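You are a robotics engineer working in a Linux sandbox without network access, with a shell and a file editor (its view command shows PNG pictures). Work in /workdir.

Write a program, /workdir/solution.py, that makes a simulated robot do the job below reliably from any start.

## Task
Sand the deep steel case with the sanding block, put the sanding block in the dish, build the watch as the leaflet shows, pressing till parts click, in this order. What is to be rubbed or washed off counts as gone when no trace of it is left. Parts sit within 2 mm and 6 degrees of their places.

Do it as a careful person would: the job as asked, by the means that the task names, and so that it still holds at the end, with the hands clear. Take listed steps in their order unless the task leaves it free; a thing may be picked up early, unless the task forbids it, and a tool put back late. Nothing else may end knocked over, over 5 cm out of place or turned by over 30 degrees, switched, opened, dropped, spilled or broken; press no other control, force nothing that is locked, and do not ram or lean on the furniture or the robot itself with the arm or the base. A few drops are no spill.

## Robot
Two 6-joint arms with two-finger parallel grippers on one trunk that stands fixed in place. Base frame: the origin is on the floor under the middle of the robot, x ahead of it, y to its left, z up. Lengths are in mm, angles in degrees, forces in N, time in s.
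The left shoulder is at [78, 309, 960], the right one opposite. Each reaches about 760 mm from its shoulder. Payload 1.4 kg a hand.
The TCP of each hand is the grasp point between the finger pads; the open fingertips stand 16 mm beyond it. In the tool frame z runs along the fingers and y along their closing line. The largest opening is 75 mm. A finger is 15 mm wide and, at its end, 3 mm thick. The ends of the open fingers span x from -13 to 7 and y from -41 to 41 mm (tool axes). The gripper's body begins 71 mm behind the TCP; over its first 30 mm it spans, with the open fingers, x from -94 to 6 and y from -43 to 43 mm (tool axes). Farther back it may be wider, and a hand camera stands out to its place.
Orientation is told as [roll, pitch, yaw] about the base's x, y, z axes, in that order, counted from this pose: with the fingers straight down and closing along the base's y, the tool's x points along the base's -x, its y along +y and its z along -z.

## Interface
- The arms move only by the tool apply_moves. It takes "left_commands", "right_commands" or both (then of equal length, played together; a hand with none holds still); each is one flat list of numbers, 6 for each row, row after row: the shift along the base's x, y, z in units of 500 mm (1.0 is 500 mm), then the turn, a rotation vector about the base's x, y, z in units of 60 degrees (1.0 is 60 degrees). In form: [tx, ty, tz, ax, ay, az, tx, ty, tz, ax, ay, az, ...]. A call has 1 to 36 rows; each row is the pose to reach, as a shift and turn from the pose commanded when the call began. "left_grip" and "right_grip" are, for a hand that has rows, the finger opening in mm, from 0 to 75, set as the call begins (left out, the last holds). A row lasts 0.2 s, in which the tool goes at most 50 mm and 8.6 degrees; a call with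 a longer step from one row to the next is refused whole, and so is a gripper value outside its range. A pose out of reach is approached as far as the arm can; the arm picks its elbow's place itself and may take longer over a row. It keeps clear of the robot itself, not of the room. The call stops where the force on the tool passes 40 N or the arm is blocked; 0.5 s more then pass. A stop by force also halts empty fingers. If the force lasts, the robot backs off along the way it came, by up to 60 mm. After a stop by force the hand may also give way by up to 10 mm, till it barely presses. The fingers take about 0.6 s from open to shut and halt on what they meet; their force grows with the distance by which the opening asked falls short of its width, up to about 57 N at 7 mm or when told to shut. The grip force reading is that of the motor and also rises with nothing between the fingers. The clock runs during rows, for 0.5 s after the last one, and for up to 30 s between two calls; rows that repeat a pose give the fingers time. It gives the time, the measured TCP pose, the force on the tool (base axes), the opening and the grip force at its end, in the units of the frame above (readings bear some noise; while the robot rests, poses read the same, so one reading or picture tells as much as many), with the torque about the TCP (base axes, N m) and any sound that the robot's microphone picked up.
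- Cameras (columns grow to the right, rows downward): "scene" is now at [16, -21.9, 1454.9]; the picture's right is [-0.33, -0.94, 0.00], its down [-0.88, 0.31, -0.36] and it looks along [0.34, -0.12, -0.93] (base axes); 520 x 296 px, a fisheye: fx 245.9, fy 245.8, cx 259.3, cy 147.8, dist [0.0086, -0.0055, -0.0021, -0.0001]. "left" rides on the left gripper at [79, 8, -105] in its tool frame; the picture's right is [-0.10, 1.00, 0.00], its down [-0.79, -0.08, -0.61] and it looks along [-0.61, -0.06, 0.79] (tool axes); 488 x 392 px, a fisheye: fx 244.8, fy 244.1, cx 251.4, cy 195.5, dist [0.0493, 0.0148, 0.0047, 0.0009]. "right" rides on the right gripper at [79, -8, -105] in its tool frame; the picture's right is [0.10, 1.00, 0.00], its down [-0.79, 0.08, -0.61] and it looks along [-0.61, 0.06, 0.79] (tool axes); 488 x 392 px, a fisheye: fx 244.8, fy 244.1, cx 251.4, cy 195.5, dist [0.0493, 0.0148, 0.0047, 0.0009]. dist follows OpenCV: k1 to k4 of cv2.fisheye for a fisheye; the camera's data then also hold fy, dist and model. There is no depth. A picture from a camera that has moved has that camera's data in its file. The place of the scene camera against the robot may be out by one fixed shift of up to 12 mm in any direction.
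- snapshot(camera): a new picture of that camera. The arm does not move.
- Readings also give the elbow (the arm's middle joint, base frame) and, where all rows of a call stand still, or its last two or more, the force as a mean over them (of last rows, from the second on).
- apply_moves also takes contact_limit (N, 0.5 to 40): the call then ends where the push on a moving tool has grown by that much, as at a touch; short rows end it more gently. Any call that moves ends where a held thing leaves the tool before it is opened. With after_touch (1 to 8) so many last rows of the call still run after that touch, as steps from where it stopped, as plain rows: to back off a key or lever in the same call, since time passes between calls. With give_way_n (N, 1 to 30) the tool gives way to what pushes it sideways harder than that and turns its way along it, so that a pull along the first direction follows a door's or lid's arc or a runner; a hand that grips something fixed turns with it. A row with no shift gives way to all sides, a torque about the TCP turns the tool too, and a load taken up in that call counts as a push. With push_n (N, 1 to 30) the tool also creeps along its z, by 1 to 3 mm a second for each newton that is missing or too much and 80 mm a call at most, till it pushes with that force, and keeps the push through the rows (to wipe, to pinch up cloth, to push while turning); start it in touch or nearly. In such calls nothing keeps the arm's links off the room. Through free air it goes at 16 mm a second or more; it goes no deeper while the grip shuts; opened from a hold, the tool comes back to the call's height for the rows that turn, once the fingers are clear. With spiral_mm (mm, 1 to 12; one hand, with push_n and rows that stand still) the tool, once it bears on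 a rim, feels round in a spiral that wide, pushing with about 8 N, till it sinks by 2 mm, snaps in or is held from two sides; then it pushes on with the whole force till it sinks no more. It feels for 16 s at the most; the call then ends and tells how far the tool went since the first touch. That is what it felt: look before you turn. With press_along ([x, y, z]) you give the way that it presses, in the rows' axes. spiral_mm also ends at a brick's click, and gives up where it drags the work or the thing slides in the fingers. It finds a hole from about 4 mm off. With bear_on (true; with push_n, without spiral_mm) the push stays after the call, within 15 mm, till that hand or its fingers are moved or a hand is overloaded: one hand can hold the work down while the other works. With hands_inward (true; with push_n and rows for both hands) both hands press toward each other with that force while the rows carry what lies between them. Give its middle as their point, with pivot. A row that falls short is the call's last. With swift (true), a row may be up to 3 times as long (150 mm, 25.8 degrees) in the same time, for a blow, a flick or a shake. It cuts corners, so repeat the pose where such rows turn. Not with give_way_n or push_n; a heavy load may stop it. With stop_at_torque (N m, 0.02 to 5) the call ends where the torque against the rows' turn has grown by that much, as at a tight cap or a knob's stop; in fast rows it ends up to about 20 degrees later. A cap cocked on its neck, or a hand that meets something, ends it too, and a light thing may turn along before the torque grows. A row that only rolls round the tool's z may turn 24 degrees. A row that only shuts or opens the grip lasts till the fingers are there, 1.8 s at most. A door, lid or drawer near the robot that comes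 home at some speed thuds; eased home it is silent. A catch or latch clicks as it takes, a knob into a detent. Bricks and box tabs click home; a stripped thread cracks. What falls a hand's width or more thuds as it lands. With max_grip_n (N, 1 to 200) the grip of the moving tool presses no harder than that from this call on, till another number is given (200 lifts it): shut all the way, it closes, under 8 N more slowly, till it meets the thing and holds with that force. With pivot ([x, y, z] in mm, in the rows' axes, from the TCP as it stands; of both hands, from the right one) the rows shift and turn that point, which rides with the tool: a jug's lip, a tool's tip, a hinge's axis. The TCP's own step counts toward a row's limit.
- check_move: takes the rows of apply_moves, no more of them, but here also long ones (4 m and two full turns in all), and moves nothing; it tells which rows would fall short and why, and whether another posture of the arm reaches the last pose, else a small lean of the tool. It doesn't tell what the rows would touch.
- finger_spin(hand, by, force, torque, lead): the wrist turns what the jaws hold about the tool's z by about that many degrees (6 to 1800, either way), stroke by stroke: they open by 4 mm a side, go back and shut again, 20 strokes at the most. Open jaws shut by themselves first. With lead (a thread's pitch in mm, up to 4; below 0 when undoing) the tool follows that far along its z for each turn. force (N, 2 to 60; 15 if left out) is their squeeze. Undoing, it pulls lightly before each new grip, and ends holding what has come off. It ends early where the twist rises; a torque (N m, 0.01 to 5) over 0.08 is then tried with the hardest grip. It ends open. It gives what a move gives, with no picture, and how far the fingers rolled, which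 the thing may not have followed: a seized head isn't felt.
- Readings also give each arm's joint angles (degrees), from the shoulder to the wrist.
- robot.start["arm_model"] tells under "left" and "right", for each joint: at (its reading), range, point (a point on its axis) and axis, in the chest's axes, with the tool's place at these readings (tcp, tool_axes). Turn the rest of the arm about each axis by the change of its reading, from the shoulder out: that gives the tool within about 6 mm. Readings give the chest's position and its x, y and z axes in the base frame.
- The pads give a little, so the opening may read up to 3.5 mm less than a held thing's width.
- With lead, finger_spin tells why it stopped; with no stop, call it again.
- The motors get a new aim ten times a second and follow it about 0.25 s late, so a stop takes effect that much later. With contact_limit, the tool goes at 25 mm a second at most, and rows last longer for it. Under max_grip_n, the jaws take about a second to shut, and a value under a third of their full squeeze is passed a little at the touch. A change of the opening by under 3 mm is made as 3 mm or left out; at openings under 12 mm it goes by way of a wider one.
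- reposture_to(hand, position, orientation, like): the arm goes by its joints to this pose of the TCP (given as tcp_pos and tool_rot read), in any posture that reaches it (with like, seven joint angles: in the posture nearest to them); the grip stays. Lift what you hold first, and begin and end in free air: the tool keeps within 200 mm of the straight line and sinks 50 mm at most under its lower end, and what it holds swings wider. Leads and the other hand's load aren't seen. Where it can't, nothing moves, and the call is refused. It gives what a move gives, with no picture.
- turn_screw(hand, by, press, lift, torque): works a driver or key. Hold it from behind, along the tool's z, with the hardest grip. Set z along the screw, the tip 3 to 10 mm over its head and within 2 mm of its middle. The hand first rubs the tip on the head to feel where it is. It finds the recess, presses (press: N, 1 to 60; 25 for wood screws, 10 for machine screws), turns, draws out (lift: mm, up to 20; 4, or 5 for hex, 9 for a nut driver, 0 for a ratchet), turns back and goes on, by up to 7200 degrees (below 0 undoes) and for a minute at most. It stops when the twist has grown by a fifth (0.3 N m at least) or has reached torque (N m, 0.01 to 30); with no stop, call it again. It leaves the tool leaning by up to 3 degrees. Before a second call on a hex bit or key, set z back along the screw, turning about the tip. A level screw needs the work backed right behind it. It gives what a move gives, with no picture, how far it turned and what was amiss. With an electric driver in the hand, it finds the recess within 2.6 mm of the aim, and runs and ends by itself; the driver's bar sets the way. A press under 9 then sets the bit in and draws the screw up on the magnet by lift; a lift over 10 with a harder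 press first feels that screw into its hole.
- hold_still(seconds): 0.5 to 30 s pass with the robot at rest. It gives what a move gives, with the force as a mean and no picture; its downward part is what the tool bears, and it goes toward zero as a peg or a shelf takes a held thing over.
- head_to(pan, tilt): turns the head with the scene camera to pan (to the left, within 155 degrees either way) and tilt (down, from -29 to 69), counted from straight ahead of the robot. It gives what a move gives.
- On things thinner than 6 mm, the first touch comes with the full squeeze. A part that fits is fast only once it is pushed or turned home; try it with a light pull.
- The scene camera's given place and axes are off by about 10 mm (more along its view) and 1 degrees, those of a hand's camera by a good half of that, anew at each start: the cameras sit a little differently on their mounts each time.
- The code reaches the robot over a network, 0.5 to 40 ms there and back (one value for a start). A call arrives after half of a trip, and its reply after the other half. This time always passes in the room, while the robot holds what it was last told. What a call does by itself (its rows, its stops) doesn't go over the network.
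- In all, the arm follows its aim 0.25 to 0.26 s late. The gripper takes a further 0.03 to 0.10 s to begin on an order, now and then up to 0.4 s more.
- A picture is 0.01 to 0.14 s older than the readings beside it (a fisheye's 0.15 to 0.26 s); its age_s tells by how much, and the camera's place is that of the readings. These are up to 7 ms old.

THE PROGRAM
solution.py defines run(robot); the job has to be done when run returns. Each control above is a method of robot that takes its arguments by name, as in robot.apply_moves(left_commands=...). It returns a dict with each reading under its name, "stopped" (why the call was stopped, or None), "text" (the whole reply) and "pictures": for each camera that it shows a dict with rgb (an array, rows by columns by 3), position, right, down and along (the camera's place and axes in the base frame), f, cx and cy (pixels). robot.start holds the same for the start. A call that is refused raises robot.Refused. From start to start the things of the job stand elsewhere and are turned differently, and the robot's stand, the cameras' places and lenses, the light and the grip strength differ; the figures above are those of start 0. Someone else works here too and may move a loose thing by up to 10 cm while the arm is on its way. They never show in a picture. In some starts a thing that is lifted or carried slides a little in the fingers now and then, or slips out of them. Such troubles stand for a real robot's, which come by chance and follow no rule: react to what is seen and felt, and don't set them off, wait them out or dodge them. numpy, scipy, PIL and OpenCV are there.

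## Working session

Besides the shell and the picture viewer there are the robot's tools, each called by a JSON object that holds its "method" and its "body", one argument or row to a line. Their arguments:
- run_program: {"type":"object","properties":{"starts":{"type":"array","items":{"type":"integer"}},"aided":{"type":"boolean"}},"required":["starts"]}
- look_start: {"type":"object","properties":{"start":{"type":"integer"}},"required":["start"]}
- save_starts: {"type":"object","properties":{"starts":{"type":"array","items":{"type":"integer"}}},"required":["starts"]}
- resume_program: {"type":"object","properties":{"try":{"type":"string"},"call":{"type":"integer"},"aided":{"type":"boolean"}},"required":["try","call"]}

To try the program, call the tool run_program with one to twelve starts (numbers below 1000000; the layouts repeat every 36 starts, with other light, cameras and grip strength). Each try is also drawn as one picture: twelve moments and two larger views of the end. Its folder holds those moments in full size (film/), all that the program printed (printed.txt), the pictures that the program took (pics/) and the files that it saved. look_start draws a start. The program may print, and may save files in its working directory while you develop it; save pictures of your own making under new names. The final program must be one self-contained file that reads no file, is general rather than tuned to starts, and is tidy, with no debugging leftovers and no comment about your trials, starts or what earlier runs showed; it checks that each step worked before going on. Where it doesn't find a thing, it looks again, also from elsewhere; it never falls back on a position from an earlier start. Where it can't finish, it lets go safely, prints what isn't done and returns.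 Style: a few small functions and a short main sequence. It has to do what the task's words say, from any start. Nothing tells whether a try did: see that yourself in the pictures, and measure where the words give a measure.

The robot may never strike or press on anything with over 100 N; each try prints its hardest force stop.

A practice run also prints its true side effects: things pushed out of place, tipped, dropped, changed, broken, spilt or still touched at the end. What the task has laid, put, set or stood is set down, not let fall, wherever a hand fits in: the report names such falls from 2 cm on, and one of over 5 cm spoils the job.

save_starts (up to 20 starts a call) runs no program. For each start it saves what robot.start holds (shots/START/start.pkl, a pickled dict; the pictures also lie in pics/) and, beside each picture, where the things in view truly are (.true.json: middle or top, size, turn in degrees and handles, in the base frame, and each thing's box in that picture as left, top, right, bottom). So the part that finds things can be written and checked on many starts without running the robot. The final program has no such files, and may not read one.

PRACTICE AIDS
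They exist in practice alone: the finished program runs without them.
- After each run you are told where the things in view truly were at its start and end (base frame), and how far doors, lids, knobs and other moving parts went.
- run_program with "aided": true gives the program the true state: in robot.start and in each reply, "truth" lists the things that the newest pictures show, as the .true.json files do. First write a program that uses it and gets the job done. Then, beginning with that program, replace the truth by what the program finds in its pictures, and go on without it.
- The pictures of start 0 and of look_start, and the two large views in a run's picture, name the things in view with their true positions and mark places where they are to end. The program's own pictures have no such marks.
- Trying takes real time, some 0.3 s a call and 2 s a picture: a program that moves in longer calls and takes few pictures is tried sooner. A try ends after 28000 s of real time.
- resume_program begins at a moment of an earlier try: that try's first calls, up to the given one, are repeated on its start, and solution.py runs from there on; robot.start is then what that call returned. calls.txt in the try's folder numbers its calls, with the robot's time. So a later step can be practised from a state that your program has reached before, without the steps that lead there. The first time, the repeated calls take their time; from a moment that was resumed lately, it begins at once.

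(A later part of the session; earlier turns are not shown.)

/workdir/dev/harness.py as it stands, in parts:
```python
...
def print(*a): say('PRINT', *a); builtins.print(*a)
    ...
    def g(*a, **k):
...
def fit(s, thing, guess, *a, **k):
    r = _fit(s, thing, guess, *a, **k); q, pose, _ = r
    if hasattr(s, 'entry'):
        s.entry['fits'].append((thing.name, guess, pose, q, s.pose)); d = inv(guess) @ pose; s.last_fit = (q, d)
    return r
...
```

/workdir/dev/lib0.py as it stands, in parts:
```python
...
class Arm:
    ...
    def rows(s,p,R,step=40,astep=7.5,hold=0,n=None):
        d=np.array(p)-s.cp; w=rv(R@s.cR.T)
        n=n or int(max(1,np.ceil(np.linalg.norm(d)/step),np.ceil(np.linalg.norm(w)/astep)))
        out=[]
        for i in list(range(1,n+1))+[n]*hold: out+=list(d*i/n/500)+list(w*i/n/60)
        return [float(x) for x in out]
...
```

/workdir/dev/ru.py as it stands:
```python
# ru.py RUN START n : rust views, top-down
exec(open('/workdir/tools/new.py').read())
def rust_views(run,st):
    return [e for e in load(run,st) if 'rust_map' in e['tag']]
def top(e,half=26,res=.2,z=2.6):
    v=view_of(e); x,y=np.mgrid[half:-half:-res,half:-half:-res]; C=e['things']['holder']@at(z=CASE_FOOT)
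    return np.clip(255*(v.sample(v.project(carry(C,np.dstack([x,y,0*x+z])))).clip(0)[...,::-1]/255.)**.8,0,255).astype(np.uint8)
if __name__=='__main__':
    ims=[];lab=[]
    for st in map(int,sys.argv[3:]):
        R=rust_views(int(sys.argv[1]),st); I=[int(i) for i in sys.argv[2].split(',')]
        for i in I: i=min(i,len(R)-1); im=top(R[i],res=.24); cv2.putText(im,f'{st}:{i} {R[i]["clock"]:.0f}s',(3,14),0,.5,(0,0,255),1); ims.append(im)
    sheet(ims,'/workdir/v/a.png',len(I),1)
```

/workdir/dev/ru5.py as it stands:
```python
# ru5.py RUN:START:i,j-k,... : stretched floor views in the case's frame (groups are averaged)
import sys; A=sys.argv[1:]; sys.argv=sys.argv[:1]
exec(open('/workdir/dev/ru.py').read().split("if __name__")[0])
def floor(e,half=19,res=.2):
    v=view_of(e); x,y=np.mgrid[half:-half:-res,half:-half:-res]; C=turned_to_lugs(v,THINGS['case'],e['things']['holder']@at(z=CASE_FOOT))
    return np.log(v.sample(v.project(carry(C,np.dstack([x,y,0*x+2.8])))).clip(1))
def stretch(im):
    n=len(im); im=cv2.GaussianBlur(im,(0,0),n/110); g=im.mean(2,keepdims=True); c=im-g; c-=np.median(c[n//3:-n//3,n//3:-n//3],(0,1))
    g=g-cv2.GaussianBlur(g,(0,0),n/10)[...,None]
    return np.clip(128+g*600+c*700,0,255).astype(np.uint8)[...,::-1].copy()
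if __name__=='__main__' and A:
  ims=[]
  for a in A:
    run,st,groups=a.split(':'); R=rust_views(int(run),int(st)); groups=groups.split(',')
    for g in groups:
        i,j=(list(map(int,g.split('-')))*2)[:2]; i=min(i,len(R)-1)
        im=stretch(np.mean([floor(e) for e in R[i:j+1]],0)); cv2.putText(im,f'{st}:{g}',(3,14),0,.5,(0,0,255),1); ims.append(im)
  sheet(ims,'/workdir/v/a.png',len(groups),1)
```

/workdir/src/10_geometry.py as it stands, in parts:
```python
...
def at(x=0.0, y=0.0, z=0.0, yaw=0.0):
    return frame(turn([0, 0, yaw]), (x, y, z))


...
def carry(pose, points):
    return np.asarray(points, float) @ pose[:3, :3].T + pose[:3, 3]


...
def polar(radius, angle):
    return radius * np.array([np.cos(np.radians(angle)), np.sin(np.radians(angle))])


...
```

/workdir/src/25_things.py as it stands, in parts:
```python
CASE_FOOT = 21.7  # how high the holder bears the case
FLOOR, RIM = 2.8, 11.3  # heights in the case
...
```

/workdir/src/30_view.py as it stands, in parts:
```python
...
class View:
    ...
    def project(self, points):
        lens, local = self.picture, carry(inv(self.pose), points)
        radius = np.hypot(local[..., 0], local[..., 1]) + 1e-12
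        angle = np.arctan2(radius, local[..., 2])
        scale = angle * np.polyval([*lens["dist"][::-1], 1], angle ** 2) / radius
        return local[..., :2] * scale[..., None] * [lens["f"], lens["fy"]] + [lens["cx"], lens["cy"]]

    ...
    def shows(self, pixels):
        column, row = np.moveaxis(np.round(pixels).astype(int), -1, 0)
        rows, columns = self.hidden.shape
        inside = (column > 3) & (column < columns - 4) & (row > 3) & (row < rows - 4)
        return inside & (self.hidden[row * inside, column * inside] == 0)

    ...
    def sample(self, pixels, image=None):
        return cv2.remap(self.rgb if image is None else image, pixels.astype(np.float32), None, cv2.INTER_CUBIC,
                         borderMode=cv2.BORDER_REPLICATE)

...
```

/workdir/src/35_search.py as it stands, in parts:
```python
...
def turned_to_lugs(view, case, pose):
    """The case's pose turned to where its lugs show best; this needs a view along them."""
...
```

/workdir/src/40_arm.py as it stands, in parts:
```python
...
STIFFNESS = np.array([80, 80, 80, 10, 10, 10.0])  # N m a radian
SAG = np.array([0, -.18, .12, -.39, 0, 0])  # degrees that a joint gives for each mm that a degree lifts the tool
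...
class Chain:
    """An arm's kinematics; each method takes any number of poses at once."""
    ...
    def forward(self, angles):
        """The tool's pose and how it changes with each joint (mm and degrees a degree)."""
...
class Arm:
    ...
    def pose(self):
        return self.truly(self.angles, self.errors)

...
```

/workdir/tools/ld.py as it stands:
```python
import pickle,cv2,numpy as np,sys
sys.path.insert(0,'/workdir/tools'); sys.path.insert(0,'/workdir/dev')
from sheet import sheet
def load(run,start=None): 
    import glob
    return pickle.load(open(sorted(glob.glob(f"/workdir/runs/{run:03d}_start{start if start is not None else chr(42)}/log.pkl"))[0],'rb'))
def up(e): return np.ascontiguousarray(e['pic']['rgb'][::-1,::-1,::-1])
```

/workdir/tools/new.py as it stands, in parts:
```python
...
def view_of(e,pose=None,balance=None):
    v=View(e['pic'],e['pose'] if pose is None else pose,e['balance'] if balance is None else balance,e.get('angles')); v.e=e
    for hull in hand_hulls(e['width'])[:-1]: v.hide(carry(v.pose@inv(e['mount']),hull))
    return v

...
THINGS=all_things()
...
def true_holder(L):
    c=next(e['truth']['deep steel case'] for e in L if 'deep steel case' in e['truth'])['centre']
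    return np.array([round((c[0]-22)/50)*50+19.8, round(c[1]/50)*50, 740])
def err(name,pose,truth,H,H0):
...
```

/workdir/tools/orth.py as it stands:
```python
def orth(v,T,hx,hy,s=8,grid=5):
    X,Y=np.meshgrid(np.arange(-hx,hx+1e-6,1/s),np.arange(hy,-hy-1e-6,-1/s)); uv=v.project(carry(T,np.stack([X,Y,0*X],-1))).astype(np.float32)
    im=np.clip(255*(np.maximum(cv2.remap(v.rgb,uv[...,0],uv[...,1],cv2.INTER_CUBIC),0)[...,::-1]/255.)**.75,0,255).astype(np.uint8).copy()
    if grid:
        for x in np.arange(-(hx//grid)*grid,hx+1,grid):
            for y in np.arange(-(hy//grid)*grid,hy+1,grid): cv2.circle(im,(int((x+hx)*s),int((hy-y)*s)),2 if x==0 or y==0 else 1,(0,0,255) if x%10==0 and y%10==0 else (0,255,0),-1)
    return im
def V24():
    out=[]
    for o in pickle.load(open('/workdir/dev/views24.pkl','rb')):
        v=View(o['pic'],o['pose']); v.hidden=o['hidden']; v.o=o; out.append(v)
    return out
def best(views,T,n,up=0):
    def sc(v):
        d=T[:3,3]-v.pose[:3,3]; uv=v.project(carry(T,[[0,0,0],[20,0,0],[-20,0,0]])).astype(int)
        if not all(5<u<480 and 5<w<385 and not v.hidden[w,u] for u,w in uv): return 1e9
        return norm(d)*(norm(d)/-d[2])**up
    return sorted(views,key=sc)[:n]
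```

{"method": "run_program", "body": {
  "starts": [249,226,204,195],
  "aided": true
}}

```text
start 249: the program ran to its end; ended at 573 s after 190 calls; force stops 0; side effects: ww block is still touched; picture: runs/036_start249/film.png
truly, at the start (base frame, mm): sanding block middle [287.0, -17.0, 751.0], turned 163.0 degrees; deep steel case middle [422.0, 50.0, 768.0], turned -90.0 degrees; dish top [430.0, -175.0, 744.0], turned -90.0 degrees; movement ring middle [357.0, 224.0, 759.0], turned -94.0 degrees; dial movement middle [352.0, 154.0, 760.0], turned -164.0 degrees; domed watch glass middle [302.0, 228.0, 759.0], turned -94.0 degrees; fluted bezel middle [297.0, 158.0, 760.0], turned -94.0 degrees; buckle strap middle [381.0, -145.0, 749.0], turned 90.0 degrees; tail strap middle [312.0, -162.0, 759.0], turned -95.0 degrees; strap rest middle [290.0, -162.0, 748.0], turned -95.0 degrees; dish middle [430.0, -175.0, 747.0], turned -90.0 degrees; watch parts board middle [327.0, 191.0, 749.0], turned -94.0 degrees; watch leaflet middle [620.0, -96.0, 873.0], turned -96.0 degrees; red tin middle [340.0, -395.0, 752.0], turned -80.0 degrees; strap carton middle [460.0, -400.0, 749.0], turned -6.0 degrees
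truly, at the end (base frame, mm): sanding block middle [391.0, 74.0, 830.0], turned -90.0 degrees; deep steel case middle [422.0, 49.0, 768.0], turned -96.0 degrees; dish top [430.0, -175.0, 744.0], turned -90.0 degrees; movement ring middle [357.0, 224.0, 759.0], turned -94.0 degrees; dial movement middle [352.0, 154.0, 760.0], turned -164.0 degrees; domed watch glass middle [302.0, 228.0, 759.0], turned -94.0 degrees; fluted bezel middle [297.0, 158.0, 760.0], turned -94.0 degrees; buckle strap middle [381.0, -145.0, 749.0], turned 90.0 degrees; tail strap middle [312.0, -162.0, 759.0], turned -95.0 degrees; watch parts board middle [327.0, 191.0, 749.0], turned -94.0 degrees; dish middle [430.0, -175.0, 747.0], turned -90.0 degrees; strap rest middle [290.0, -162.0, 748.0], turned -95.0 degrees; watch leaflet middle [620.0, -96.0, 873.0], turned -96.0 degrees
truly, parts that move: parcel box left front ear turns from 90 (shut) to 0 (open) degrees: -0 at the start, -0 to -0 on the way, -0 at the end; parcel box left side turns from 90 (shut) to 0 (open) degrees: 0 at the start, 0 to 0 on the way, 0 at the end; parcel box inner wall turns from 90 (shut) to 0 (open) degrees: 0 at the start, 0 to 0 on the way, 0 at the end; parcel box wall top turns from 90 (shut) to 0 (open) degrees: -0 at the start, -0 to -0 on the way, -0 at the end; parcel box front wall turns from 90 (shut) to 0 (open) degrees: -0 at the start, -0 to -0 on the way, -0 at the end

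start 226: the program ran to its end; ended at 544 s after 196 calls; force stops 0; side effects: ww block is still touched; picture: runs/036_start226/film.png
truly, at the start (base frame, mm): sanding block middle [356.0, -46.0, 751.0], turned -24.0 degrees; deep steel case middle [472.0, -50.0, 768.0], turned -90.0 degrees; dish top [480.0, -275.0, 744.0], turned -90.0 degrees; movement ring middle [391.0, 200.0, 759.0], turned -58.0 degrees; dial movement middle [428.0, 140.0, 760.0], turned -128.0 degrees; domed watch glass middle [343.0, 170.0, 759.0], turned -58.0 degrees; fluted bezel middle [380.0, 111.0, 760.0], turned -58.0 degrees; buckle strap middle [330.0, -105.0, 750.0], turned 5.0 degrees; tail strap middle [391.0, -152.0, 759.0], turned -82.0 degrees; strap rest middle [369.0, -156.0, 748.0], turned -82.0 degrees; watch parts board middle [386.0, 155.0, 749.0], turned -58.0 degrees; dish middle [480.0, -275.0, 747.0], turned -90.0 degrees; red tin middle [390.0, -495.0, 752.0], turned -80.0 degrees; watch leaflet middle [718.0, -167.0, 873.0], turned -95.0 degrees
truly, at the end (base frame, mm): sanding block middle [446.0, -38.0, 823.0], turned 105.0 degrees; deep steel case middle [473.0, -50.0, 768.0], turned -86.0 degrees; dish top [480.0, -275.0, 744.0], turned -90.0 degrees; movement ring middle [391.0, 200.0, 759.0], turned -58.0 degrees; dial movement middle [428.0, 140.0, 760.0], turned -128.0 degrees; domed watch glass middle [343.0, 170.0, 759.0], turned -58.0 degrees; fluted bezel middle [380.0, 111.0, 760.0], turned -58.0 degrees; buckle strap middle [330.0, -105.0, 750.0], turned 5.0 degrees; tail strap middle [391.0, -152.0, 759.0], turned -82.0 degrees; strap rest middle [369.0, -156.0, 748.0], turned -82.0 degrees; watch parts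 board middle [386.0, 155.0, 749.0], turned -58.0 degrees; dish middle [480.0, -275.0, 747.0], turned -90.0 degrees; watch leaflet middle [718.0, -167.0, 873.0], turned -95.0 degrees
truly, parts that move: parcel box left front ear turns from 90 (shut) to 0 (open) degrees: -0 at the start, -0 to -0 on the way, -0 at the end; parcel box left side turns from 90 (shut) to 0 (open) degrees: 0 at the start, 0 to 0 on the way, 0 at the end

start 204: the program ran to its end; ended at 551 s after 228 calls; force stops 0; side effects: ww block is still touched; picture: runs/036_start204/film.png
truly, at the start (base frame, mm): sanding block middle [349.0, 115.0, 751.0], turned -127.0 degrees; deep steel case middle [472.0, 100.0, 768.0], turned -90.0 degrees; dish top [480.0, -125.0, 744.0], turned -90.0 degrees; movement ring middle [416.0, 302.0, 759.0], turned -120.0 degrees; dial movement middle [381.0, 241.0, 760.0], turned 170.0 degrees; domed watch glass middle [367.0, 330.0, 759.0], turned -120.0 degrees; fluted bezel middle [332.0, 269.0, 760.0], turned -120.0 degrees; buckle strap middle [321.0, -181.0, 742.0], turned 14.0 degrees; tail strap middle [347.0, -25.0, 759.0], turned -92.0 degrees; strap rest middle [325.0, -25.0, 748.0], turned -92.0 degrees; watch parts board middle [374.0, 285.0, 749.0], turned -120.0 degrees; dish middle [480.0, -125.0, 747.0], turned -90.0 degrees; red tin middle [390.0, -345.0, 752.0], turned -80.0 degrees; watch leaflet middle [655.0, 77.0, 873.0], turned -94.0 degrees
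truly, at the end (base frame, mm): sanding block middle [467.0, 72.0, 851.0], turned -120.0 degrees; deep steel case middle [473.0, 101.0, 768.0], turned -94.0 degrees; dish top [480.0, -125.0, 744.0], turned -90.0 degrees; movement ring middle [416.0, 302.0, 759.0], turned -120.0 degrees; dial movement middle [381.0, 241.0, 760.0], turned 170.0 degrees; domed watch glass middle [367.0, 330.0, 759.0], turned -120.0 degrees; fluted bezel middle [332.0, 269.0, 760.0], turned -120.0 degrees; buckle strap middle [321.0, -181.0, 742.0], turned 14.0 degrees; tail strap middle [347.0, -25.0, 759.0], turned -92.0 degrees; watch leaflet middle [655.0, 77.0, 873.0], turned -94.0 degrees; strap rest middle [325.0, -25.0, 748.0], turned -92.0 degrees; dish middle [480.0, -125.0, 747.0], turned -90.0 degrees; watch parts board middle [374.0, 285.0, 749.0], turned -120.0 degrees; red tin middle [390.0, -345.0, 752.0], turned -80.0 degrees; strap carton middle [510.0, -350.0, 749.0], turned -6.0 degrees
truly, parts that move: parcel box left front ear turns from 90 (shut) to 0 (open) degrees: -0 at the start, -0 to -0 on the way, -0 at the end; parcel box left side turns from 90 (shut) to 0 (open) degrees: 0 at the start, 0 to 0 on the way, 0 at the end; parcel box inner wall turns from 90 (shut) to 0 (open) degrees: 0 at the start, 0 to 0 on the way, 0 at the end; parcel box wall top turns from 90 (shut) to 0 (open) degrees: -0 at the start, -0 to -0 on the way, -0 at the end; parcel box front wall turns from 90 (shut) to 0 (open) degrees: -0 at the start, -0 to -0 on the way, -0 at the end

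start 195: the program ran to its end; ended at 526 s after 192 calls; force stops 0; side effects: ww block is still touched; picture: runs/036_start195/film.png
truly, at the start (base frame, mm): sanding block middle [324.0, -31.0, 751.0], turned 71.0 degrees; deep steel case middle [472.0, 50.0, 768.0], turned -90.0 degrees; dish top [480.0, -175.0, 744.0], turned -90.0 degrees; movement ring middle [484.0, 259.0, 759.0], turned -93.0 degrees; dial movement middle [481.0, 189.0, 760.0], turned -163.0 degrees; domed watch glass middle [428.0, 262.0, 759.0], turned -93.0 degrees; fluted bezel middle [425.0, 192.0, 760.0], turned -93.0 degrees; buckle strap middle [372.0, 36.0, 742.0], turned 164.0 degrees; tail strap middle [373.0, -201.0, 759.0], turned -79.0 degrees; strap rest middle [351.0, -206.0, 748.0], turned -79.0 degrees; dish middle [480.0, -175.0, 747.0], turned -90.0 degrees; watch parts board middle [455.0, 226.0, 749.0], turned -93.0 degrees; watch leaflet middle [642.0, 79.0, 873.0], turned -87.0 degrees; red tin middle [390.0, -395.0, 752.0], turned -80.0 degrees
truly, at the end (base frame, mm): sanding block middle [478.0, 46.0, 847.0], turned 60.0 degrees; deep steel case middle [472.0, 51.0, 768.0], turned -97.0 degrees; dish top [480.0, -175.0, 744.0], turned -90.0 degrees; movement ring middle [484.0, 259.0, 759.0], turned -93.0 degrees; dial movement middle [481.0, 189.0, 760.0], turned -163.0 degrees; domed watch glass middle [428.0, 262.0, 759.0], turned -93.0 degrees; fluted bezel middle [425.0, 192.0, 760.0], turned -93.0 degrees; buckle strap middle [372.0, 36.0, 742.0], turned 164.0 degrees; tail strap middle [373.0, -201.0, 759.0], turned -79.0 degrees; watch leaflet middle [642.0, 79.0, 873.0], turned -87.0 degrees; watch parts board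 middle [455.0, 226.0, 749.0], turned -93.0 degrees; dish middle [480.0, -175.0, 747.0], turned -90.0 degrees; strap rest middle [351.0, -206.0, 748.0], turned -79.0 degrees
truly, parts that move: parcel box left front ear turns from 90 (shut) to 0 (open) degrees: -0 at the start, -0 to -0 on the way, -0 at the end; parcel box left side turns from 90 (shut) to 0 (open) degrees: 0 at the start, 0 to 0 on the way, 0 at the end; parcel box inner wall turns from 90 (shut) to 0 (open) degrees: 0 at the start, 0 to 0 on the way, 0 at the end; parcel box wall top turns from 90 (shut) to 0 (open) degrees: -0 at the start, -0 to -0 on the way, -0 at the end; parcel box front wall turns from 90 (shut) to 0 (open) degrees: -0 at the start, -0 to -0 on the way, -0 at the end
```

```bash
cd /workdir; for s in 249 226 204 195; do echo == $s; grep 'ROUND\|stroke\|PRINT\|TEXT' runs/036_start$s/log.txt | sed 's/  */ /g; s/stroke //; s/\] [-0-9.]* \([0-9.]*\) \[.*/] \1/' | cut -d' ' -f3- | awk '/ROUND/{printf "\n%s %s: ", $2, $5; next}{printf "%s | ", $0}'; echo; grep -B2 RUST runs/036_start$s/log.txt | grep load | grep -o 'T\[.*' | sed 's/T\[[-0-9 ]*[0-9.]* y[-0-9]* //' | tr '\n' ' '; done; python3 dev/ru5.py 36:249:0,1,2,3,4,5,6 36:226:0,1,2,3,4,5,6 36:204:0,1,2,3,4,5,6 36:195:0,1,2,3,4,5,6
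```

```text
== 249

3 120.5: [-0.3 0.3 0.3] [-1.4 3] 4.0 | [0.7 6.7 -0.4] [3.2 3.3] 4.0 | [1.3 1.4 -0.2] [-0.9 2.7] 4.7 | [3.6 12.6 -0.5] [3.8 3] 4.3 | 
-3 118.0: [-2.9 4.9 0] [-0.6 -3.4] 4.0 | [-3.5 13.1 -0.2] [4 -2.6] 4.0 | [-5.1 4.5 0.3] [-0.5 -3.2] 5.0 | [-5.1 13.3 -0.4] [3.9 -2.4] 3.9 | 
3 114.0: [0.6 1.1 1] [-1 2.8] 4.0 | [2.9 10 0.5] [3.4 3.6] 4.0 | [1.9 3.7 0.8] [-0.4 2.3] 4.8 | [4 9.9 -0.2] [3.6 2.9] 4.1 | 
-3 113.0: [-3.6 4.7 0.3] [-0.4 -3.4] 4.0 | [-3.6 12.4 -0.6] [4.3 -2.5] 4.0 | [-5.2 3.8 -0.3] [-0.4 -3.6] 5.0 | [-4.7 11.3 -0.4] [3.6 -2.4] 4.0 | 
3 113.5: [-0.6 2.1 -0.4] [-0.7 2.9] 4.0 | [2.4 10.8 -0.6] [3.7 3.2] 4.0 | [1.7 4.3 -0.6] [-0.5 2.3] 4.8 | [3.7 10.3 -0.9] [3.4 3.2] 4.1 | 
-3 113.0: [-1.9 3.6 -0.3] [-0.7 -3.5] 4.0 | [-3.4 11.5 -0.9] [3.8 -2.3] 4.0 | [-5.6 4.2 -0.3] [-0.7 -3.2] 4.9 | [-6 13.2 -1] [4.3 -2.6] 4.0 | 
== 226

3 -120.0: [2.8 -8.7 -1.1] [-2.5 2.6] 4.0 | [5.3 -1.7 -1.8] [1 2.6] 4.0 | [4.8 -10.1 -1.3] [-3 2.4] 4.2 | [5 5.4 -1.8] [2 2.8] 4.8 | 
-3 153.5: [-0 0 -1.4] [-1.3 -3] 4.0 | [-9.1 8.8 -1.7] [3.2 -2.1] 4.0 | [-4.2 -6.1 -1.3] [-2.7 -2] 4.7 | [-9.5 9.2 -1.9] [2.7 -2.3] 4.2 | 
3 142.0: [5 -1.5 -1.9] [-2.1 2.5] 4.0 | [2.2 7.8 -2] [3 2.9] 4.0 | [6.5 -2.9 -2.1] [-2.4 2.7] 4.6 | [1 10.1 -2.3] [3.5 3.1] 4.3 | 
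-3 -120.0: [-4.8 -10.9 -1.5] [-3.2 -2.7] 4.0 | [-4.6 5.5 -2] [1.8 -2.5] 4.0 | [-5.5 -9.7 -1.9] [-3 -2.7] 4.1 | [-3.6 5.1 -1.9] [2.2 -2.4] 4.4 | 
3 155.5: [6.3 -4.8 -2.2] [-2.6 2] 4.0 | [2 10.9 -2.3] [3 2.4] 4.0 | [7.1 -4.9 -2.4] [-2.2 2.9] 4.4 | [0.6 8.5 -2.6] [2.6 3.1] 4.1 | 
-3 -119.5: [-3.5 -10.7 -1.5] [-3.1 -2.8] 4.0 | [-4.5 4.1 -1.7] [2.2 -2.3] 4.0 | [-5.8 -10.6 -2] [-3 -2.5] 4.1 | [-3.7 3.8 -1.8] [1.8 -2.3] 4.5 | 
== 204

3 30.5: [-1.6 -9.8 -2.9] [-3.3 3.9] 4.0 | [-0.8 4.3 -3] [1.7 3.8] 4.0 | [1 -11.8 -3.1] [-3.7 3.4] 4.1 | [2.5 4.7 -2.9] [2.3 3.3] 4.5 | 
-3 28.0: [-9.3 -10 -4.1] [-3.7 -1.5] 4.0 | [-9.8 2.8 -3.5] [1.7 -1.9] 4.0 | [-8.9 -10.5 -3.7] [-3.4 -1.5] 4.1 | [-8.7 4.9 -3] [1.8 -2.4] 4.6 | 
3 26.5: [-1.8 -9.6 -3.9] [-3.2 4.2] 4.0 | [-1.4 3.4 -3.6] [1.6 3.9] 4.0 | [0.3 -13.7 -3.9] [-4.4 3.5] 4.1 | [2 5.1 -3.7] [2.1 3.2] 4.5 | 
-3 27.0: [-10 -10.3 -4.7] [-3.4 -1.7] 4.0 | [-10.6 2.9 -4.7] [1.6 -1.6] 4.0 | [-9 -9.3 -4.2] [-3.7 -1.9] 4.1 | [-8.2 5.4 -4.2] [2 -2.1] 4.5 | 
3 26.5: [-2.3 -8 -4.2] [-3 4.1] 4.0 | [-1.7 2.3 -3.7] [1.5 4.5] 4.0 | [1.1 -12.2 -4.5] [-3.6 3.5] 4.2 | [1.1 6.6 -4] [2.5 3.5] 4.6 | 
-3 26.5: [-9.5 -11.6 -4.3] [-4 -1.6] 4.0 | [-10.4 2.4 -4.2] [1.5 -1.4] 4.0 | [-8.8 -9.2 -4.3] [-3.6 -2] 4.0 | [-7.7 3.9 -4] [1.6 -2.1] 4.6 | 
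== 195

3 0.5: [-2.2 -15.1 -5.6] [-5 4.1] 4.0 | [-5.2 -1.4 -4.8] [0.9 4.1] 4.0 | [-2.3 -19 -5.5] [-4.7 4.4] 3.8 | [-1.3 0.3 -4.9] [1.3 3.7] 4.8 | 
-3 7.5: [-12.3 -15.2 -4.7] [-4.6 -1.1] 4.0 | [-11.7 -0.8 -4.5] [1 -1.6] 4.0 | [-8.5 -16.8 -4.8] [-4.8 -2.1] 3.8 | [-3.3 2.7 -4.4] [1.7 -3.2] 4.8 | 
3 7.5: [-5.2 -20.6 -4.9] [-5.5 4.7] 4.0 | [-4.3 0.4 -5] [1 4.3] 4.0 | [1.4 -16.8 -5.9] [-4.3 3.5] 3.5 | [-0.2 3.7 -5.5] [1.8 3.5] 4.7 | 
-3 0.5: [-12.6 -21.7 -4.8] [-5.6 -0.4] 4.0 | [-11.4 -3 -5] [0.4 -1.4] 4.0 | [-6.5 -17.3 -5.3] [-4.4 -2.1] 3.4 | [-4.7 0.7 -4.7] [1 -2.8] 4.9 | 
3 6.0: [-5.2 -15.7 -5.8] [-4.9 4.6] 4.0 | [-4.6 1.1 -5] [1.3 4.6] 4.0 | [1.9 -17 -5.8] [-4.8 3.8] 3.8 | [-1 0.6 -5.7] [1.4 3.7] 4.7 | 
-3 1.0: [-11 -16.4 -5.4] [-4.5 -1.4] 4.0 | [-13.3 -2.2 -5.7] [0.8 -0.9] 4.0 | [-11.7 -14.3 -5.9] [-3.9 -1.1] 3.7 | [-10 -0.3 -5.2] [1.4 -1.9] 4.9 | 
```

View /workdir/v/a.png

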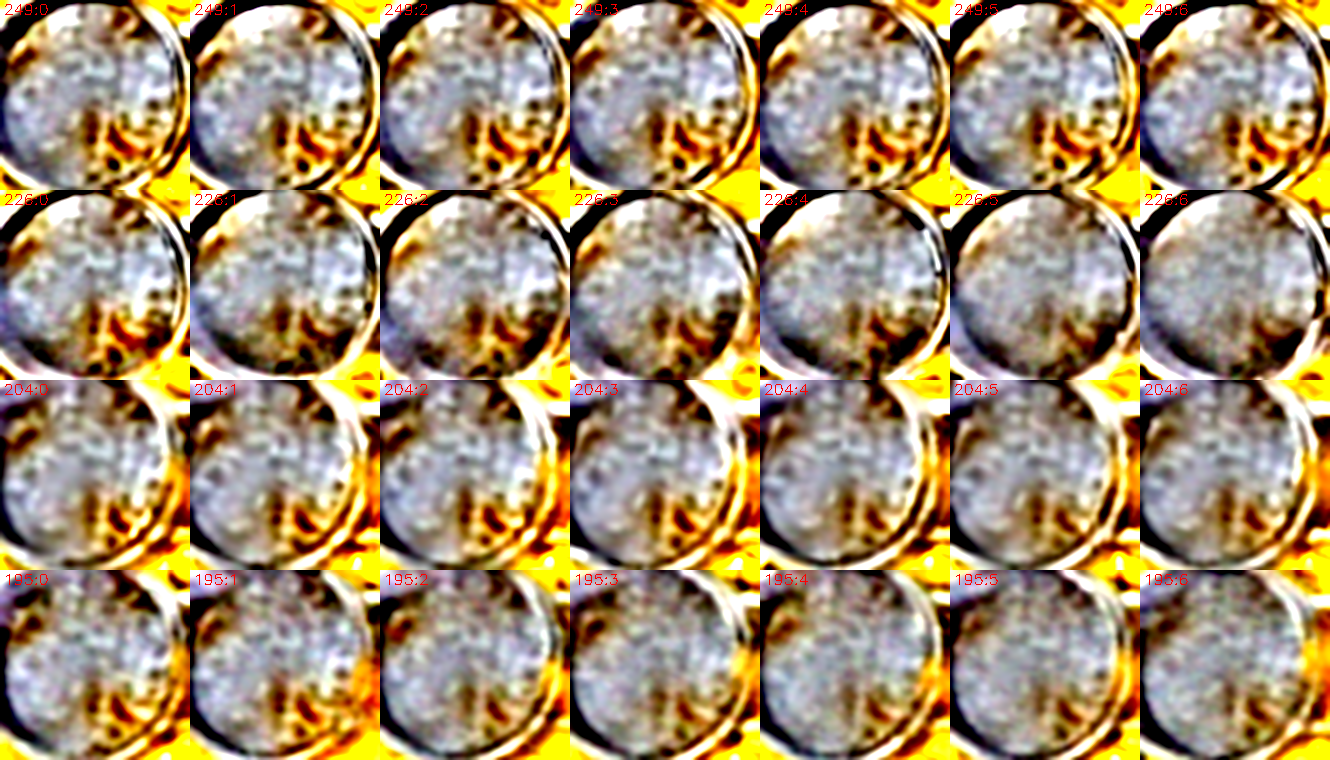

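```bash
cd /workdir && cat > dev/ru6.py <<'E'
# per-quadrant rust estimators
import sys; A=sys.argv[1:]; sys.argv=sys.argv[:1]
exec(open('/workdir/dev/ru.py').read().split("if __name__")[0])
import pickle,os
def raw(run,st):
    f=f'/tmp/rust_{run}_{st}.pkl'
    if os.path.exists(f): return pickle.load(open(f,'rb'))
    out=[]
    for e in rust_views(run,st):
        v=view_of(e); case=THINGS['case']; C=turned_to_lugs(v,case,e['things']['holder']@at(z=CASE_FOOT))
        q,C2,_=v.fit(case,C,(1.5,1.5,.1,.1,.1,.1),(4,3,2,2))
        floor=np.dstack([*np.mgrid[-18:18:.5,-18:18:.5],np.full((72,72),FLOOR)]); o=[]
        for c in (C,C2):
            px,eye=v.project(carry(c,floor)),carry(inv(c),v.pose[:3,3])
            rad=np.maximum(norm(floor[...,:2],axis=2),norm(floor[...,:2]+eye[:2]*(RIM-FLOOR)/eye[2],axis=2))
            blk=THINGS['sanding block']; 
            o.append((np.log(v.sample(px).clip(1)),np.where(v.shows(px),rad,99)))
        out.append((o,q,(inv(C)@C2)[:2,3]))
    pickle.dump(out,open(f,'wb')); return out
X,Y=np.mgrid[-18:18:.5,-18:18:.5]
QUAD=[((X-2)*a>1)&(Y*b>1) for a,b in ((1,1),(1,-1),(-1,-1),(-1,1))]
def band(o,col,lo,hi,R):
    im,rad=o; m=1.0*(rad<R); b=im@col
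    bl=lambda w: cv2.GaussianBlur(b*m,(0,0),w)/(cv2.GaussianBlur(m,(0,0),w)+1e-6)
    return m*(bl(lo)-bl(hi))
def alphas(run,st,col=(1,.5,-2),lo=1.2,hi=2.5,R=14,k=1,search=0):
    M=[band(o[k],np.array(col),lo,hi,R) for o,_,_ in raw(run,st)]; ref=M[0]; out=[]
    for m in M[1:]:
        if search:
            s=fftconvolve(np.pad(m,search),ref[::-1,::-1],'valid'); i,j=np.unravel_index(s.argmax(),s.shape); m=np.roll(m,(search-i,search-j),(0,1))
        out.append([(m*ref)[q].sum()/(ref**2)[q].sum() for q in QUAD])
    return np.array(out)
def table(sets,**k):
    for run,st in sets: print(run,st,' | '.join(' '.join(f'{100*x:3.0f}' for x in a) for a in alphas(run,st,**k)[:12]))
SETS=[(35,222),(35,249),(35,226),(35,239),(34,204),(34,186),(36,249),(36,226),(36,204),(36,195)]
if A==['a']:
    for r in SETS[:4]: print(r,[(round(q,2),*np.round(d,1)) for _,q,d in raw(*r)])
    for k in (dict(k=0,search=3),dict(k=1),dict(k=1,search=2,R=16,lo=1.2,hi=4)): print(k); table(SETS,**k)
E
python3 dev/ru6.py a 2>&1 | sed 's/np.float64//g'
```

```text
(35, 222) [((0.74), (0.0), (0.1)), ((0.53), (0.2), (0.7)), ((0.74), (-0.1), (0.8)), ((0.76), (0.2), (1.3)), ((0.87), (-0.8), (0.1)), ((0.77), (0.7), (0.4)), ((0.82), (0.2), (0.8))]
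(35, 249) [((0.69), (0.1), (0.4)), ((0.68), (0.2), (0.7)), ((0.62), (-0.3), (0.2)), ((0.7), (-0.2), (1.0)), ((0.62), (-0.3), (0.2)), ((0.61), (-0.3), (0.3))]
(35, 226) [((0.62), (-0.0), (0.6)), ((0.71), (0.3), (0.3)), ((0.79), (0.7), (0.2)), ((0.73), (0.7), (0.4)), ((0.75), (0.6), (0.4)), ((0.73), (0.4), (0.2))]
(35, 239) [((0.6), (-0.2), (0.6)), ((0.66), (0.6), (0.7)), ((0.48), (-0.4), (-0.2)), ((0.8), (-0.1), (0.1)), ((0.83), (-0.1), (0.3))]
{'k': 0, 'search': 3}
35 222  31  65  36  37 |  21  53  19  21 |  11  23   4  10 |   4   7  -0   1 |   2   1   1   0 |   1  -1   1   1
35 249  41  54  22  29 |  62  28   3  14 |  46  12   4   6 |  50   4   2   6 |  45  -7   0  -1
35 226  29  43  19  59 |   9  36   6  31 |   7  34   4  16 |   6  31   3  18 |  10  43   2  17
35 239  32  63  17  29 |  23  22   4  19 |  10  -3   1   4 |  -2 -11   2   3
34 204  63  63   8  27 |  54  35   6  25 |  11  24   3   8 |  12   8   1  -1 |  11  20   1   4 |  15  -0   2   6 | -25   9   1   2 | -16   3   2  -2 |  -1   3   1   3 |  -6  15   3  -3 | -13   7   1   2 |  11  -2   1   1
34 186  45  33  34  55 |  38  61  38  48 |  55  37  17  45 |  37  22  14  21 |  41  40   8  18 |  30  38   7  21 |  31  18   5  14 |  23  15   5  12 |  15  14   2   4 |  10  23   1   8 |   2   5  -0   5 |   1   7   1   3
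36 249  83  86  97  82 |  91  82  91  81 |  70  81  98 105 |  77  88  81  80 |  64  77  93  97 |  72  83  95  92
36 226  72  93  38  66 |  87  56  34  59 |  75  63  30  43 |  58  54  32  43 |  52  52  12  26 |  36  56  13  25
36 204  73  81 106  97 |  48  70 150  74 |  43  70 118  63 |  48  83  44  74 |  58  53  51  73 |  56  56  49  82
36 195  49  51  91  63 |  42  44  40  29 |  58  46  45  43 |  48  40  34  29 |  45  34  39  27 |  42  43  44  23
{'k': 1}
35 222  29  35  26  18 |  32  62  19  30 |  22  26   4  15 |   6   4  -1  -1 |  -2 -10  -0  -4 |   3  -7  -1  -3
35 249  61  35  19  36 |  63  31   3  21 |  58  12   5  13 |  50   1   2   6 |  42  -9   0  -3
35 226  27  46  18  54 |  10  46   5  21 |   8  36   3  14 |   7  42   3  14 |   9  42   2  10
35 239  54  64  13  34 |  16   7   3  19 |  13  -0   1   6 |  14  -3   1   6
34 204  66  63   8  28 |  42  46   6  25 |  11  23   3   9 |  -7  11  -0   2 |   3  14   1   2 | -21  14  -3   0 |   1  14  -2  -0 | -16  -8   0  -0 | -19  10  -2  -4 | -21 -10  -4  -2 |  23  -3  -2   3 | -14   5  -2  -0
34 186  54  69   5  60 |  57  84  37  60 |  57  41  15  48 |  14   7   3   3 |  46  37   8  18 |  36  37   7  18 |  25  12   4  13 |  25  25   5   8 |   1   5   1   4 |  15  20   1   4 |  -3  10  -0   4 |  -2   6   1   1
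36 249  92  83  93  63 |  95  85  88  79 |  96  89  94  82 |  93  85  74  58 |  87  80  93  89 | 108  87  75  58
36 226  87  95  36  62 |  83  56  31  65 |  89  65  28  44 |  63  58  30  46 |  53  57  13  28 |  37  55  13  27
36 204  88  88  84  95 |  88  81 105 113 |  71  91  78  86 |  66  81  44  78 |  70  58  44  70 |  72  57  50  74
36 195  75  57  63  60 |  79  54  20  33 |  65  40  42  49 |  67  43  26  30 |  53  41  29  25 |  59  59  34  36
{'k': 1, 'search': 2, 'R': 16, 'lo': 1.2, 'hi': 4}
35 222  32  49  29  37 |  27  45  14  34 |  13  31   3  18 |   1  13  -0   0 |   1  -0   0   1 |   1  -2   0  -1
35 249  59  57  27  40 |  64  25   4  24 |  55   9   5  12 |  47   4   3  12 |  38  -3   0   7
35 226  19  58  20  65 |   7  52   7  37 |   4  49   3  21 |   6  58   4  21 |   3  46   3  16
35 239  49  65  13  44 |  22  23   3  21 |  10  -1   1  12 |   6  -5   3   9
34 204  69  44   8  39 |  34  45   6  31 |  13  22   2  12 |  13  10  -0   6 |  -1  14   2   3 |  -7   2   0   3 | -19   5   0  -2 |  -7   1   2  -5 |  -9   8   1  -1 | -18   1   0   4 | -15   2  -1   5 |   1   2  -1   0
34 186  55  73  35  75 |  62  95  38  68 |  55  49  18  55 |  26  39  12  16 |  42  41   9  21 |  34  41   7  21 |  34  30   5  18 |  36  30   7  12 |  16  18   2   6 |  17  22   2   6 |  14   9   2   5 |   9   9   3   0
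36 249  92  93 100  76 |  94  67  91  86 |  92  62  96  88 |  80  61  88  86 |  94  61  96  95 |  84  55 102  87
36 226  98  90  32  73 |  82  48  31  77 |  91  67  27  53 |  55  63  27  49 |  49  59  15  37 |  33  58  13  33
36 204  77  91  81  78 |  78  85  92  87 |  57  74  71  90 |  57  60  32  84 |  58  41  33  78 |  54  46  35  81
36 195  80  62  87  80 |  79  55  30  52 |  75  42  35  54 |  69  44  29  32 |  52  40  29  39 |  51  24  33  38
```

```bash
cd /workdir && cat > dev/t5.py <<'E'
exec(open('/workdir/tools/new.py').read())
import pickle
for st in (249,226,204,195):
    L=load(36,st); S=pickle.load(open(f'runs/036_start{st}/states.pkl','rb'))[0]['start']
    e=[e for e in L if 'land' in e['tag']][-1]
    ch=Chain(S['arm_model'][e['side']],np.array(S['chest position']))
    q=e['angles']; err=e['errors']; sole=e['held'][:3,3]
    def torq(q,F):
        pose,rates=ch.forward(q); m=np.cross(pose[:3,:3]@sole,F); return (np.r_[np.degrees(F),m][:,None]*rates).sum(0)/1000
    qt=q+err[:6]+SAG*ch.forward(q)[1][2]
    F=np.array([0,0,-12.]); d=np.degrees((torq(q,F)-torq(qt,F))/STIFFNESS)
    B=ch.forward(qt)[0]@e['held']; B2=ch.forward(qt+d)[0]@e['held']
    print(st,e['side'],np.round(q),np.round(err[:6],1),'drift',np.round((inv(B)@B2)[:3,3],1),'torque',np.round(torq(qt,F),2))
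E
python3 dev/t5.py
```

```text
249 right [ 39.  56.  64.  59.  91. 106.] [-0.8 -2.3  1.3 -2.4 -1.8 -1.5] drift [ 2.3 -3.2  1.6] torque [ 0.    5.81  3.2   0.29  0.56 -0.03]
226 right [ 32.  52.  71.  45.  84. -27.] [-0.5 -2.1  1.4 -1.4 -0.9 -0.9] drift [-2.   0.5  0.5] torque [0.   5.57 3.08 0.23 0.   0.  ]
204 right [45. 63. 50. 40. 95. 22.] [ 0.8 -2.3  1.2  2.8  2.6 -4.2] drift [-5.2 -4.8 -3.1] torque [ 0.    6.5   3.69  0.71 -0.12  0.  ]
195 right [ 44.  56.  63.  39. 105.  44.] [ 0.5 -1.9  1.2  4.8  1.4 -1.2] drift [-6.6 -8.3 -4.1] torque [ 0.    6.03  3.42  0.5  -0.27  0.  ]
```

```bash
cd /workdir && cat tools/new.py && cat > dev/t6.py <<'E'
exec(open('/workdir/tools/new.py').read())
case=THINGS['case']; rows={}
for run,st in ((35,222),(35,226),(35,249),(35,239),(36,204),(36,195),(33,168)):
    L=load(run,st); H=true_holder(L) if 0 else None
    for e in L:
        t=e['truth'].get('deep steel case')
        if not t or e['things']['holder'] is None or not any(f[0]=='holder' and f[3]>.62 for f in e['fits']): continue
        c=np.array(t['centre']); h=np.array([round((c[0]-22)/50)*50+19.8,round(c[1]/50)*50])
        tru=c[:2]-h-polar(2.2,t['yaw']+90)
        v=view_of(e); Hp=e['things']['holder']
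        if norm(v.pose[:2,3]-Hp[:2,3])>170: continue
        others=[THINGS['holder']]; THINGS['holder'].pose=Hp
        if e['load']: THINGS[e['load']].pose=e['things'][e['load']]; others.append(THINGS[e['load']])
        C=Hp@at(z=CASE_FOOT,yaw=t['yaw']+90)
        q,C2,cert=v.fit(case,C,(1.5,1.5,.1,.1,.1,.1),(4,3,2,2),others)
        kind='rust' if 'rust_map' in e['tag'] else (e['load'] or '-')+' '+e['tag'].split('/')[0]
        rows.setdefault(kind,[]).append([q,*((inv(Hp)@C2)[:2,3]-tru),*tru])
for k,r in rows.items():
    r=np.array(r); g=r[r[:,0]>.5]
    print(f'{k:32s} n{len(r):3d} q{np.median(r[:,0]):.2f} good{len(g):3d}', 'err',np.round(g[:,1:3].mean(0),1),np.round(g[:,1:3].std(0),1),'true rms',np.round(np.sqrt((r[:,3:]**2).mean(0)),1)) if len(g) else print(k,len(r),np.round(np.median(r[:,0]),2))
E
python3 dev/t6.py
```

```text
import sys,glob; sys.path.insert(0,'/workdir/tools')
from ld import *
for _f in sorted(glob.glob('/workdir/src/*.py')): exec(compile(open(_f).read(),_f,'exec'))
np.set_printoptions(linewidth=200,suppress=True)
def r1(x): return np.round(x,1)
def r2(x): return np.round(x,2)
exec(open('/workdir/tools/orth.py').read())
def table_gain(rgb):
    c=rgb[:200].reshape(-1,3).astype(float); c=c[c.sum(1)>150]; b=(c[:,2]-c[:,0])/c.sum(1); return TABLE_COLOUR/np.median(c[b>np.percentile(b,75)],0)
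def V24():
    out=[]; G={}
    O=pickle.load(open('/workdir/dev/views24.pkl','rb'))
    for o in O: G.setdefault((o['start'],o['side']),[]).append(table_gain(o['pic']['rgb']))
    for o in O:
        v=View(o['pic'],o['pose'],np.median(G[o['start'],o['side']],0)); v.hidden|=o['hidden']; v.o=o; out.append(v)
    return out
def mark(v,thing,pose,others=(),reach=2):
    e,_=v.visible_edges(thing,pose,others)
    if len(e)==0: return
    p,n,s=v.trace(e,pose,reach); q=v.project(carry(pose,e[:,:3])); v.marks=getattr(v,'marks',[])+[(q,(abs(((q-p)*n).sum(1))<.8)&(s>3))]
def draw(v,scale=3,crop=None,at=None,size=60):
    im=cv2.resize(np.clip(255*(v.rgb[...,::-1]/255.)**.75,0,255).astype(np.uint8),None,fx=scale,fy=scale,interpolation=cv2.INTER_CUBIC)
    for q,good in getattr(v,'marks',[]):
        for a,g in zip(q,good): cv2.circle(im,tuple(np.round((a+.5)*scale-.5).astype(int)),1 if scale>2.4 else 0,(0,255,0) if g else (0,0,255),-1)
    if at is not None:
        c=v.project(at[:3,3]); im=cv2.getRectSubPix(im,(int(2*size*scale),int(1.6*size*scale)),tuple(float(a) for a in np.round((c+.5)*scale-.5)))
    im=im[::-1,::-1]
    if crop: im=im[int(crop[1]*scale):int(crop[3]*scale),int(crop[0]*scale):int(crop[2]*scale)]
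    return im.copy()
def tune(views,build,p0,sig={},free=None,rounds=(3,2,2),dflt=1.5):
    """fit shape parameters; each view has .T (thing pose), optional .others; free = per-view spread of the pose"""
    keys=list(p0); x0=np.array([p0[k] for k in keys],float); x=x0.copy(); S=np.array([sig.get(k,dflt) for k in keys]); D=lambda x:dict(zip(keys,x))
    for v in views: v.d=np.zeros(6)
    P=lambda v,d:v.T@frame(turn(d[3:]),d[:3]); F=np.array(free if free else [1e-3]*6,float)**-2
    for reach in rounds:
        t=build(D(x)); ts=[build(D(x+1e-4*e)) for e in np.eye(len(x))]; dP=np.array([(u.edges[:,:3]-t.edges[:,:3])/1e-4 for u in ts])
        t.edges=np.c_[t.edges]; index={tuple(r):i for i,r in enumerate(t.edges)}; xb=x.copy(); obs=[]
        for v in views:
            e,_=v.visible_edges(t,P(v,v.d),getattr(v,'others',()))
            obs.append((np.array([index[tuple(r)] for r in e]),*v.trace(e,P(v,v.d),reach)) if len(e)>5 else None)
        for it in range(4):
            H=np.diag(S**-2.); g=(x-x0)/S**2; back=[]; R=[]; W=[]
            for v,o in zip(views,obs):
                if o is None: back.append(None); continue
                idx,uv,n,st=o; X=t.edges[idx,:3]+np.tensordot(x-xb,dP[:,idx],1); res=lambda X,d:((v.project(carry(P(v,d),X))-uv)*n).sum(1); r=res(X,v.d)
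                Jp=np.array([(res(X+.01*d[idx],v.d)-r)/.01 for d in dP]).T; Jc=np.array([(res(X,v.d+1e-3*e)-r)/1e-3 for e in np.eye(6)]).T
                w=np.clip(st/8,0,1)**2/(1+(4*r/reach)**2)**2*4/reach**2
                A=Jc.T@(w[:,None]*Jc)+np.diag(F); B=Jc.T@(w[:,None]*Jp); a=Jc.T@(w*r)+F*v.d; Ai=inv(A)
                H+=Jp.T@(w[:,None]*Jp)-B.T@Ai@B; g+=Jp.T@(w*r)-B.T@Ai@a; back.append((Ai,B,a)); R+=list(abs(r)); W+=list((abs(r)<.8)&(st>3))
            dx=-np.linalg.solve(H,g); x+=dx
            for v,b in zip(views,back):
                if b: v.d=v.d-b[0]@(b[2]+b[1]@dx)
    print(t.name,len(views),'med',r2(np.median(R)),'q',r2(np.mean(W)),' '.join(f'{k}={a:.2f}({b:.2f})' for k,a,b in zip(keys,x,np.sqrt(np.diag(inv(H))))))
    t=build(D(x))
    for v in views: v.marks=[]; v.fitted=P(v,v.d); mark(v,t,v.fitted,getattr(v,'others',()))
    return D(x)
NAMES={'holder':'deep steel case','case':'deep steel case','parts board':'watch parts board','dial':'dial movement','glass':'domed watch glass','bezel':'fluted bezel'}
def true_pose(name,T):
    t=T.get(NAMES.get(name,name))
    if t is None or 'centre' not in t: return None
    x,y,z=t['centre']; yaw=t.get('yaw',0); foot=t['foot_top_z'][0]
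    if name=='holder': return at(x-2.2,y,740,0)
    if name=='case': return at(x,y,761.7,yaw+90)@at(-2.2)
    if name=='tail strap': return at(x,y,z-1.8,yaw)@at(-56.7)
    if name=='buckle strap': return at(x,y,z-2,yaw+180)@at(-42.7)
    if name=='dial': return at(x,y,foot,yaw+90)
    return at(x,y,foot,yaw)
def merged(L):
    T={}
    for e in L: T.update(e['truth'])
    return T
def view_of(e,pose=None,balance=None):
    v=View(e['pic'],e['pose'] if pose is None else pose,e['balance'] if balance is None else balance,e.get('angles')); v.e=e
    for hull in hand_hulls(e['width'])[:-1]: v.hide(carry(v.pose@inv(e['mount']),hull))
    return v

_START0=pickle.load(open('/workdir/shots/0/start.pkl','rb'))
def fake_arm(side,mount):
    f=Arm.find_mount; Arm.find_mount=lambda s,p:mount
    a=Arm(type('R',(),{'start':_START0}),side); Arm.find_mount=f; return a

def all_things():
    T=[make_holder(),make_case(),*make_trays(),make_block(),*make_round_parts(),*make_straps()]
    return {t.name:t for t in T}
THINGS=all_things()
def last_fit(e,name,best=True):
    F=[f for f in e['fits'] if f[0]==name]; f=max(F,key=lambda f:f[3]) if best else F[-1]; return f
def shot(run,start,i,name,scale=4,size=55,marks=True,pose=None,_C={}):
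    if (run,start) not in _C: _C[run,start]=load(run,start)
    e=_C[run,start][i]; f=last_fit(e,name) if pose is None else (name,pose,pose,0,e['pose']); v=view_of(e,f[4])
    if marks:
        oth=[]
        for n,p in e['things'].items():
            if p is not None and n!=name: t=all_things()[n]; t.pose=p; oth.append(t)
        mark(v,THINGS[name],f[2],oth)
    im=draw(v,scale,at=f[2]@at(*THINGS[name].corners.mean(0)),size=size); cv2.putText(im,f'{start}#{i} q{f[3]:.2f}',(3,14),0,.5,(0,0,255),1); return im

def fake_bench(holder):
    A=Arm; globals()['Arm']=lambda r,s:type('A',(),{'load':None,'side':s})()
    b=Bench(None); globals()['Arm']=A
    b.holder.pose=holder; b.case.pose=holder@at(z=CASE_FOOT); return b
MID = {'glass': 2.6, 'movement ring': 2.25, 'dial': 3.6, 'bezel': 3.5, 'sanding block': 11, 'dish': 7.2, 'parts board': 9.5, 'strap rest': 8.5}
def true_holder(L):
    c=next(e['truth']['deep steel case'] for e in L if 'deep steel case' in e['truth'])['centre']
    return np.array([round((c[0]-22)/50)*50+19.8, round(c[1]/50)*50, 740])
def err(name,pose,truth,H,H0):
    t=truth.get(NAMES.get(name,name))
    if t is None or 'centre' not in t or pose is None: return None
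    mid=carry(pose,{'tail strap':(56.7,0,1.8),'buckle strap':(42.7,0,2),'case':(2.2,0,5.9)}.get(name,(0,0,MID.get(name,0))))
    dy=wrap(yaw_of(pose)-t.get('yaw',0)-{'dial':90,'case':90,'buckle strap':180}.get(name,0))
    if name not in ('dial','tail strap','buckle strap'): dy=(dy+90)%180-90
    if name in ('glass','bezel','movement ring'): dy=0
    return np.r_[mid-H[:3,3]-(t['centre']-H0),dy]
- survey                         n 11 q0.68 good 11 err [ 0.2 -0.3] [0.2 0.6] true rms [0. 0.]
- sand                           n  1 q0.71 good  1 err [1.1 0. ] [0. 0.] true rms [0. 0.]
rust                             n 60 q0.79 good 59 err [-0.2  0.2] [0.3 0.5] true rms [0.7 0.8]
sanding block sand               n179 q0.59 good121 err [ 0.4 -0.2] [0.3 0.6] true rms [1.2 1.2]
movement ring drop_in            n 16 q0.68 good 14 err [-0.1 -0.3] [0.3 0.5] true rms [0.8 0.5]
- drop_in                        n 12 q0.75 good 12 err [ 0.1 -0.2] [0.4 0.3] true rms [0.8 0.5]
- look_at                        n  4 q0.78 good  4 err [-0.7 -0.5] [0.2 0.7] true rms [0.7 0.6]
dial drop_in                     n 10 q0.74 good 10 err [ 0.  -0.2] [0.2 0.3] true rms [0.7 0.7]
glass fit_cover                  n 13 q0.68 good 12 err [0.1 0.1] [0.4 0.3] true rms [0.6 0.6]
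- fit_cover                      n 19 q0.73 good 18 err [-0.1 -0.1] [0.5 0.5] true rms [0.4 0.7]
bezel fit_cover                  n  4 q0.55 good  3 err [-0.3 -0. ] [0.5 0.7] true rms [0.7 0.6]
- fit_strap                      n 23 q0.56 good 15 err [-0.1 -0.4] [0.4 0.5] true rms [0.  0.8]
tail strap fit_strap 2 0.2
```

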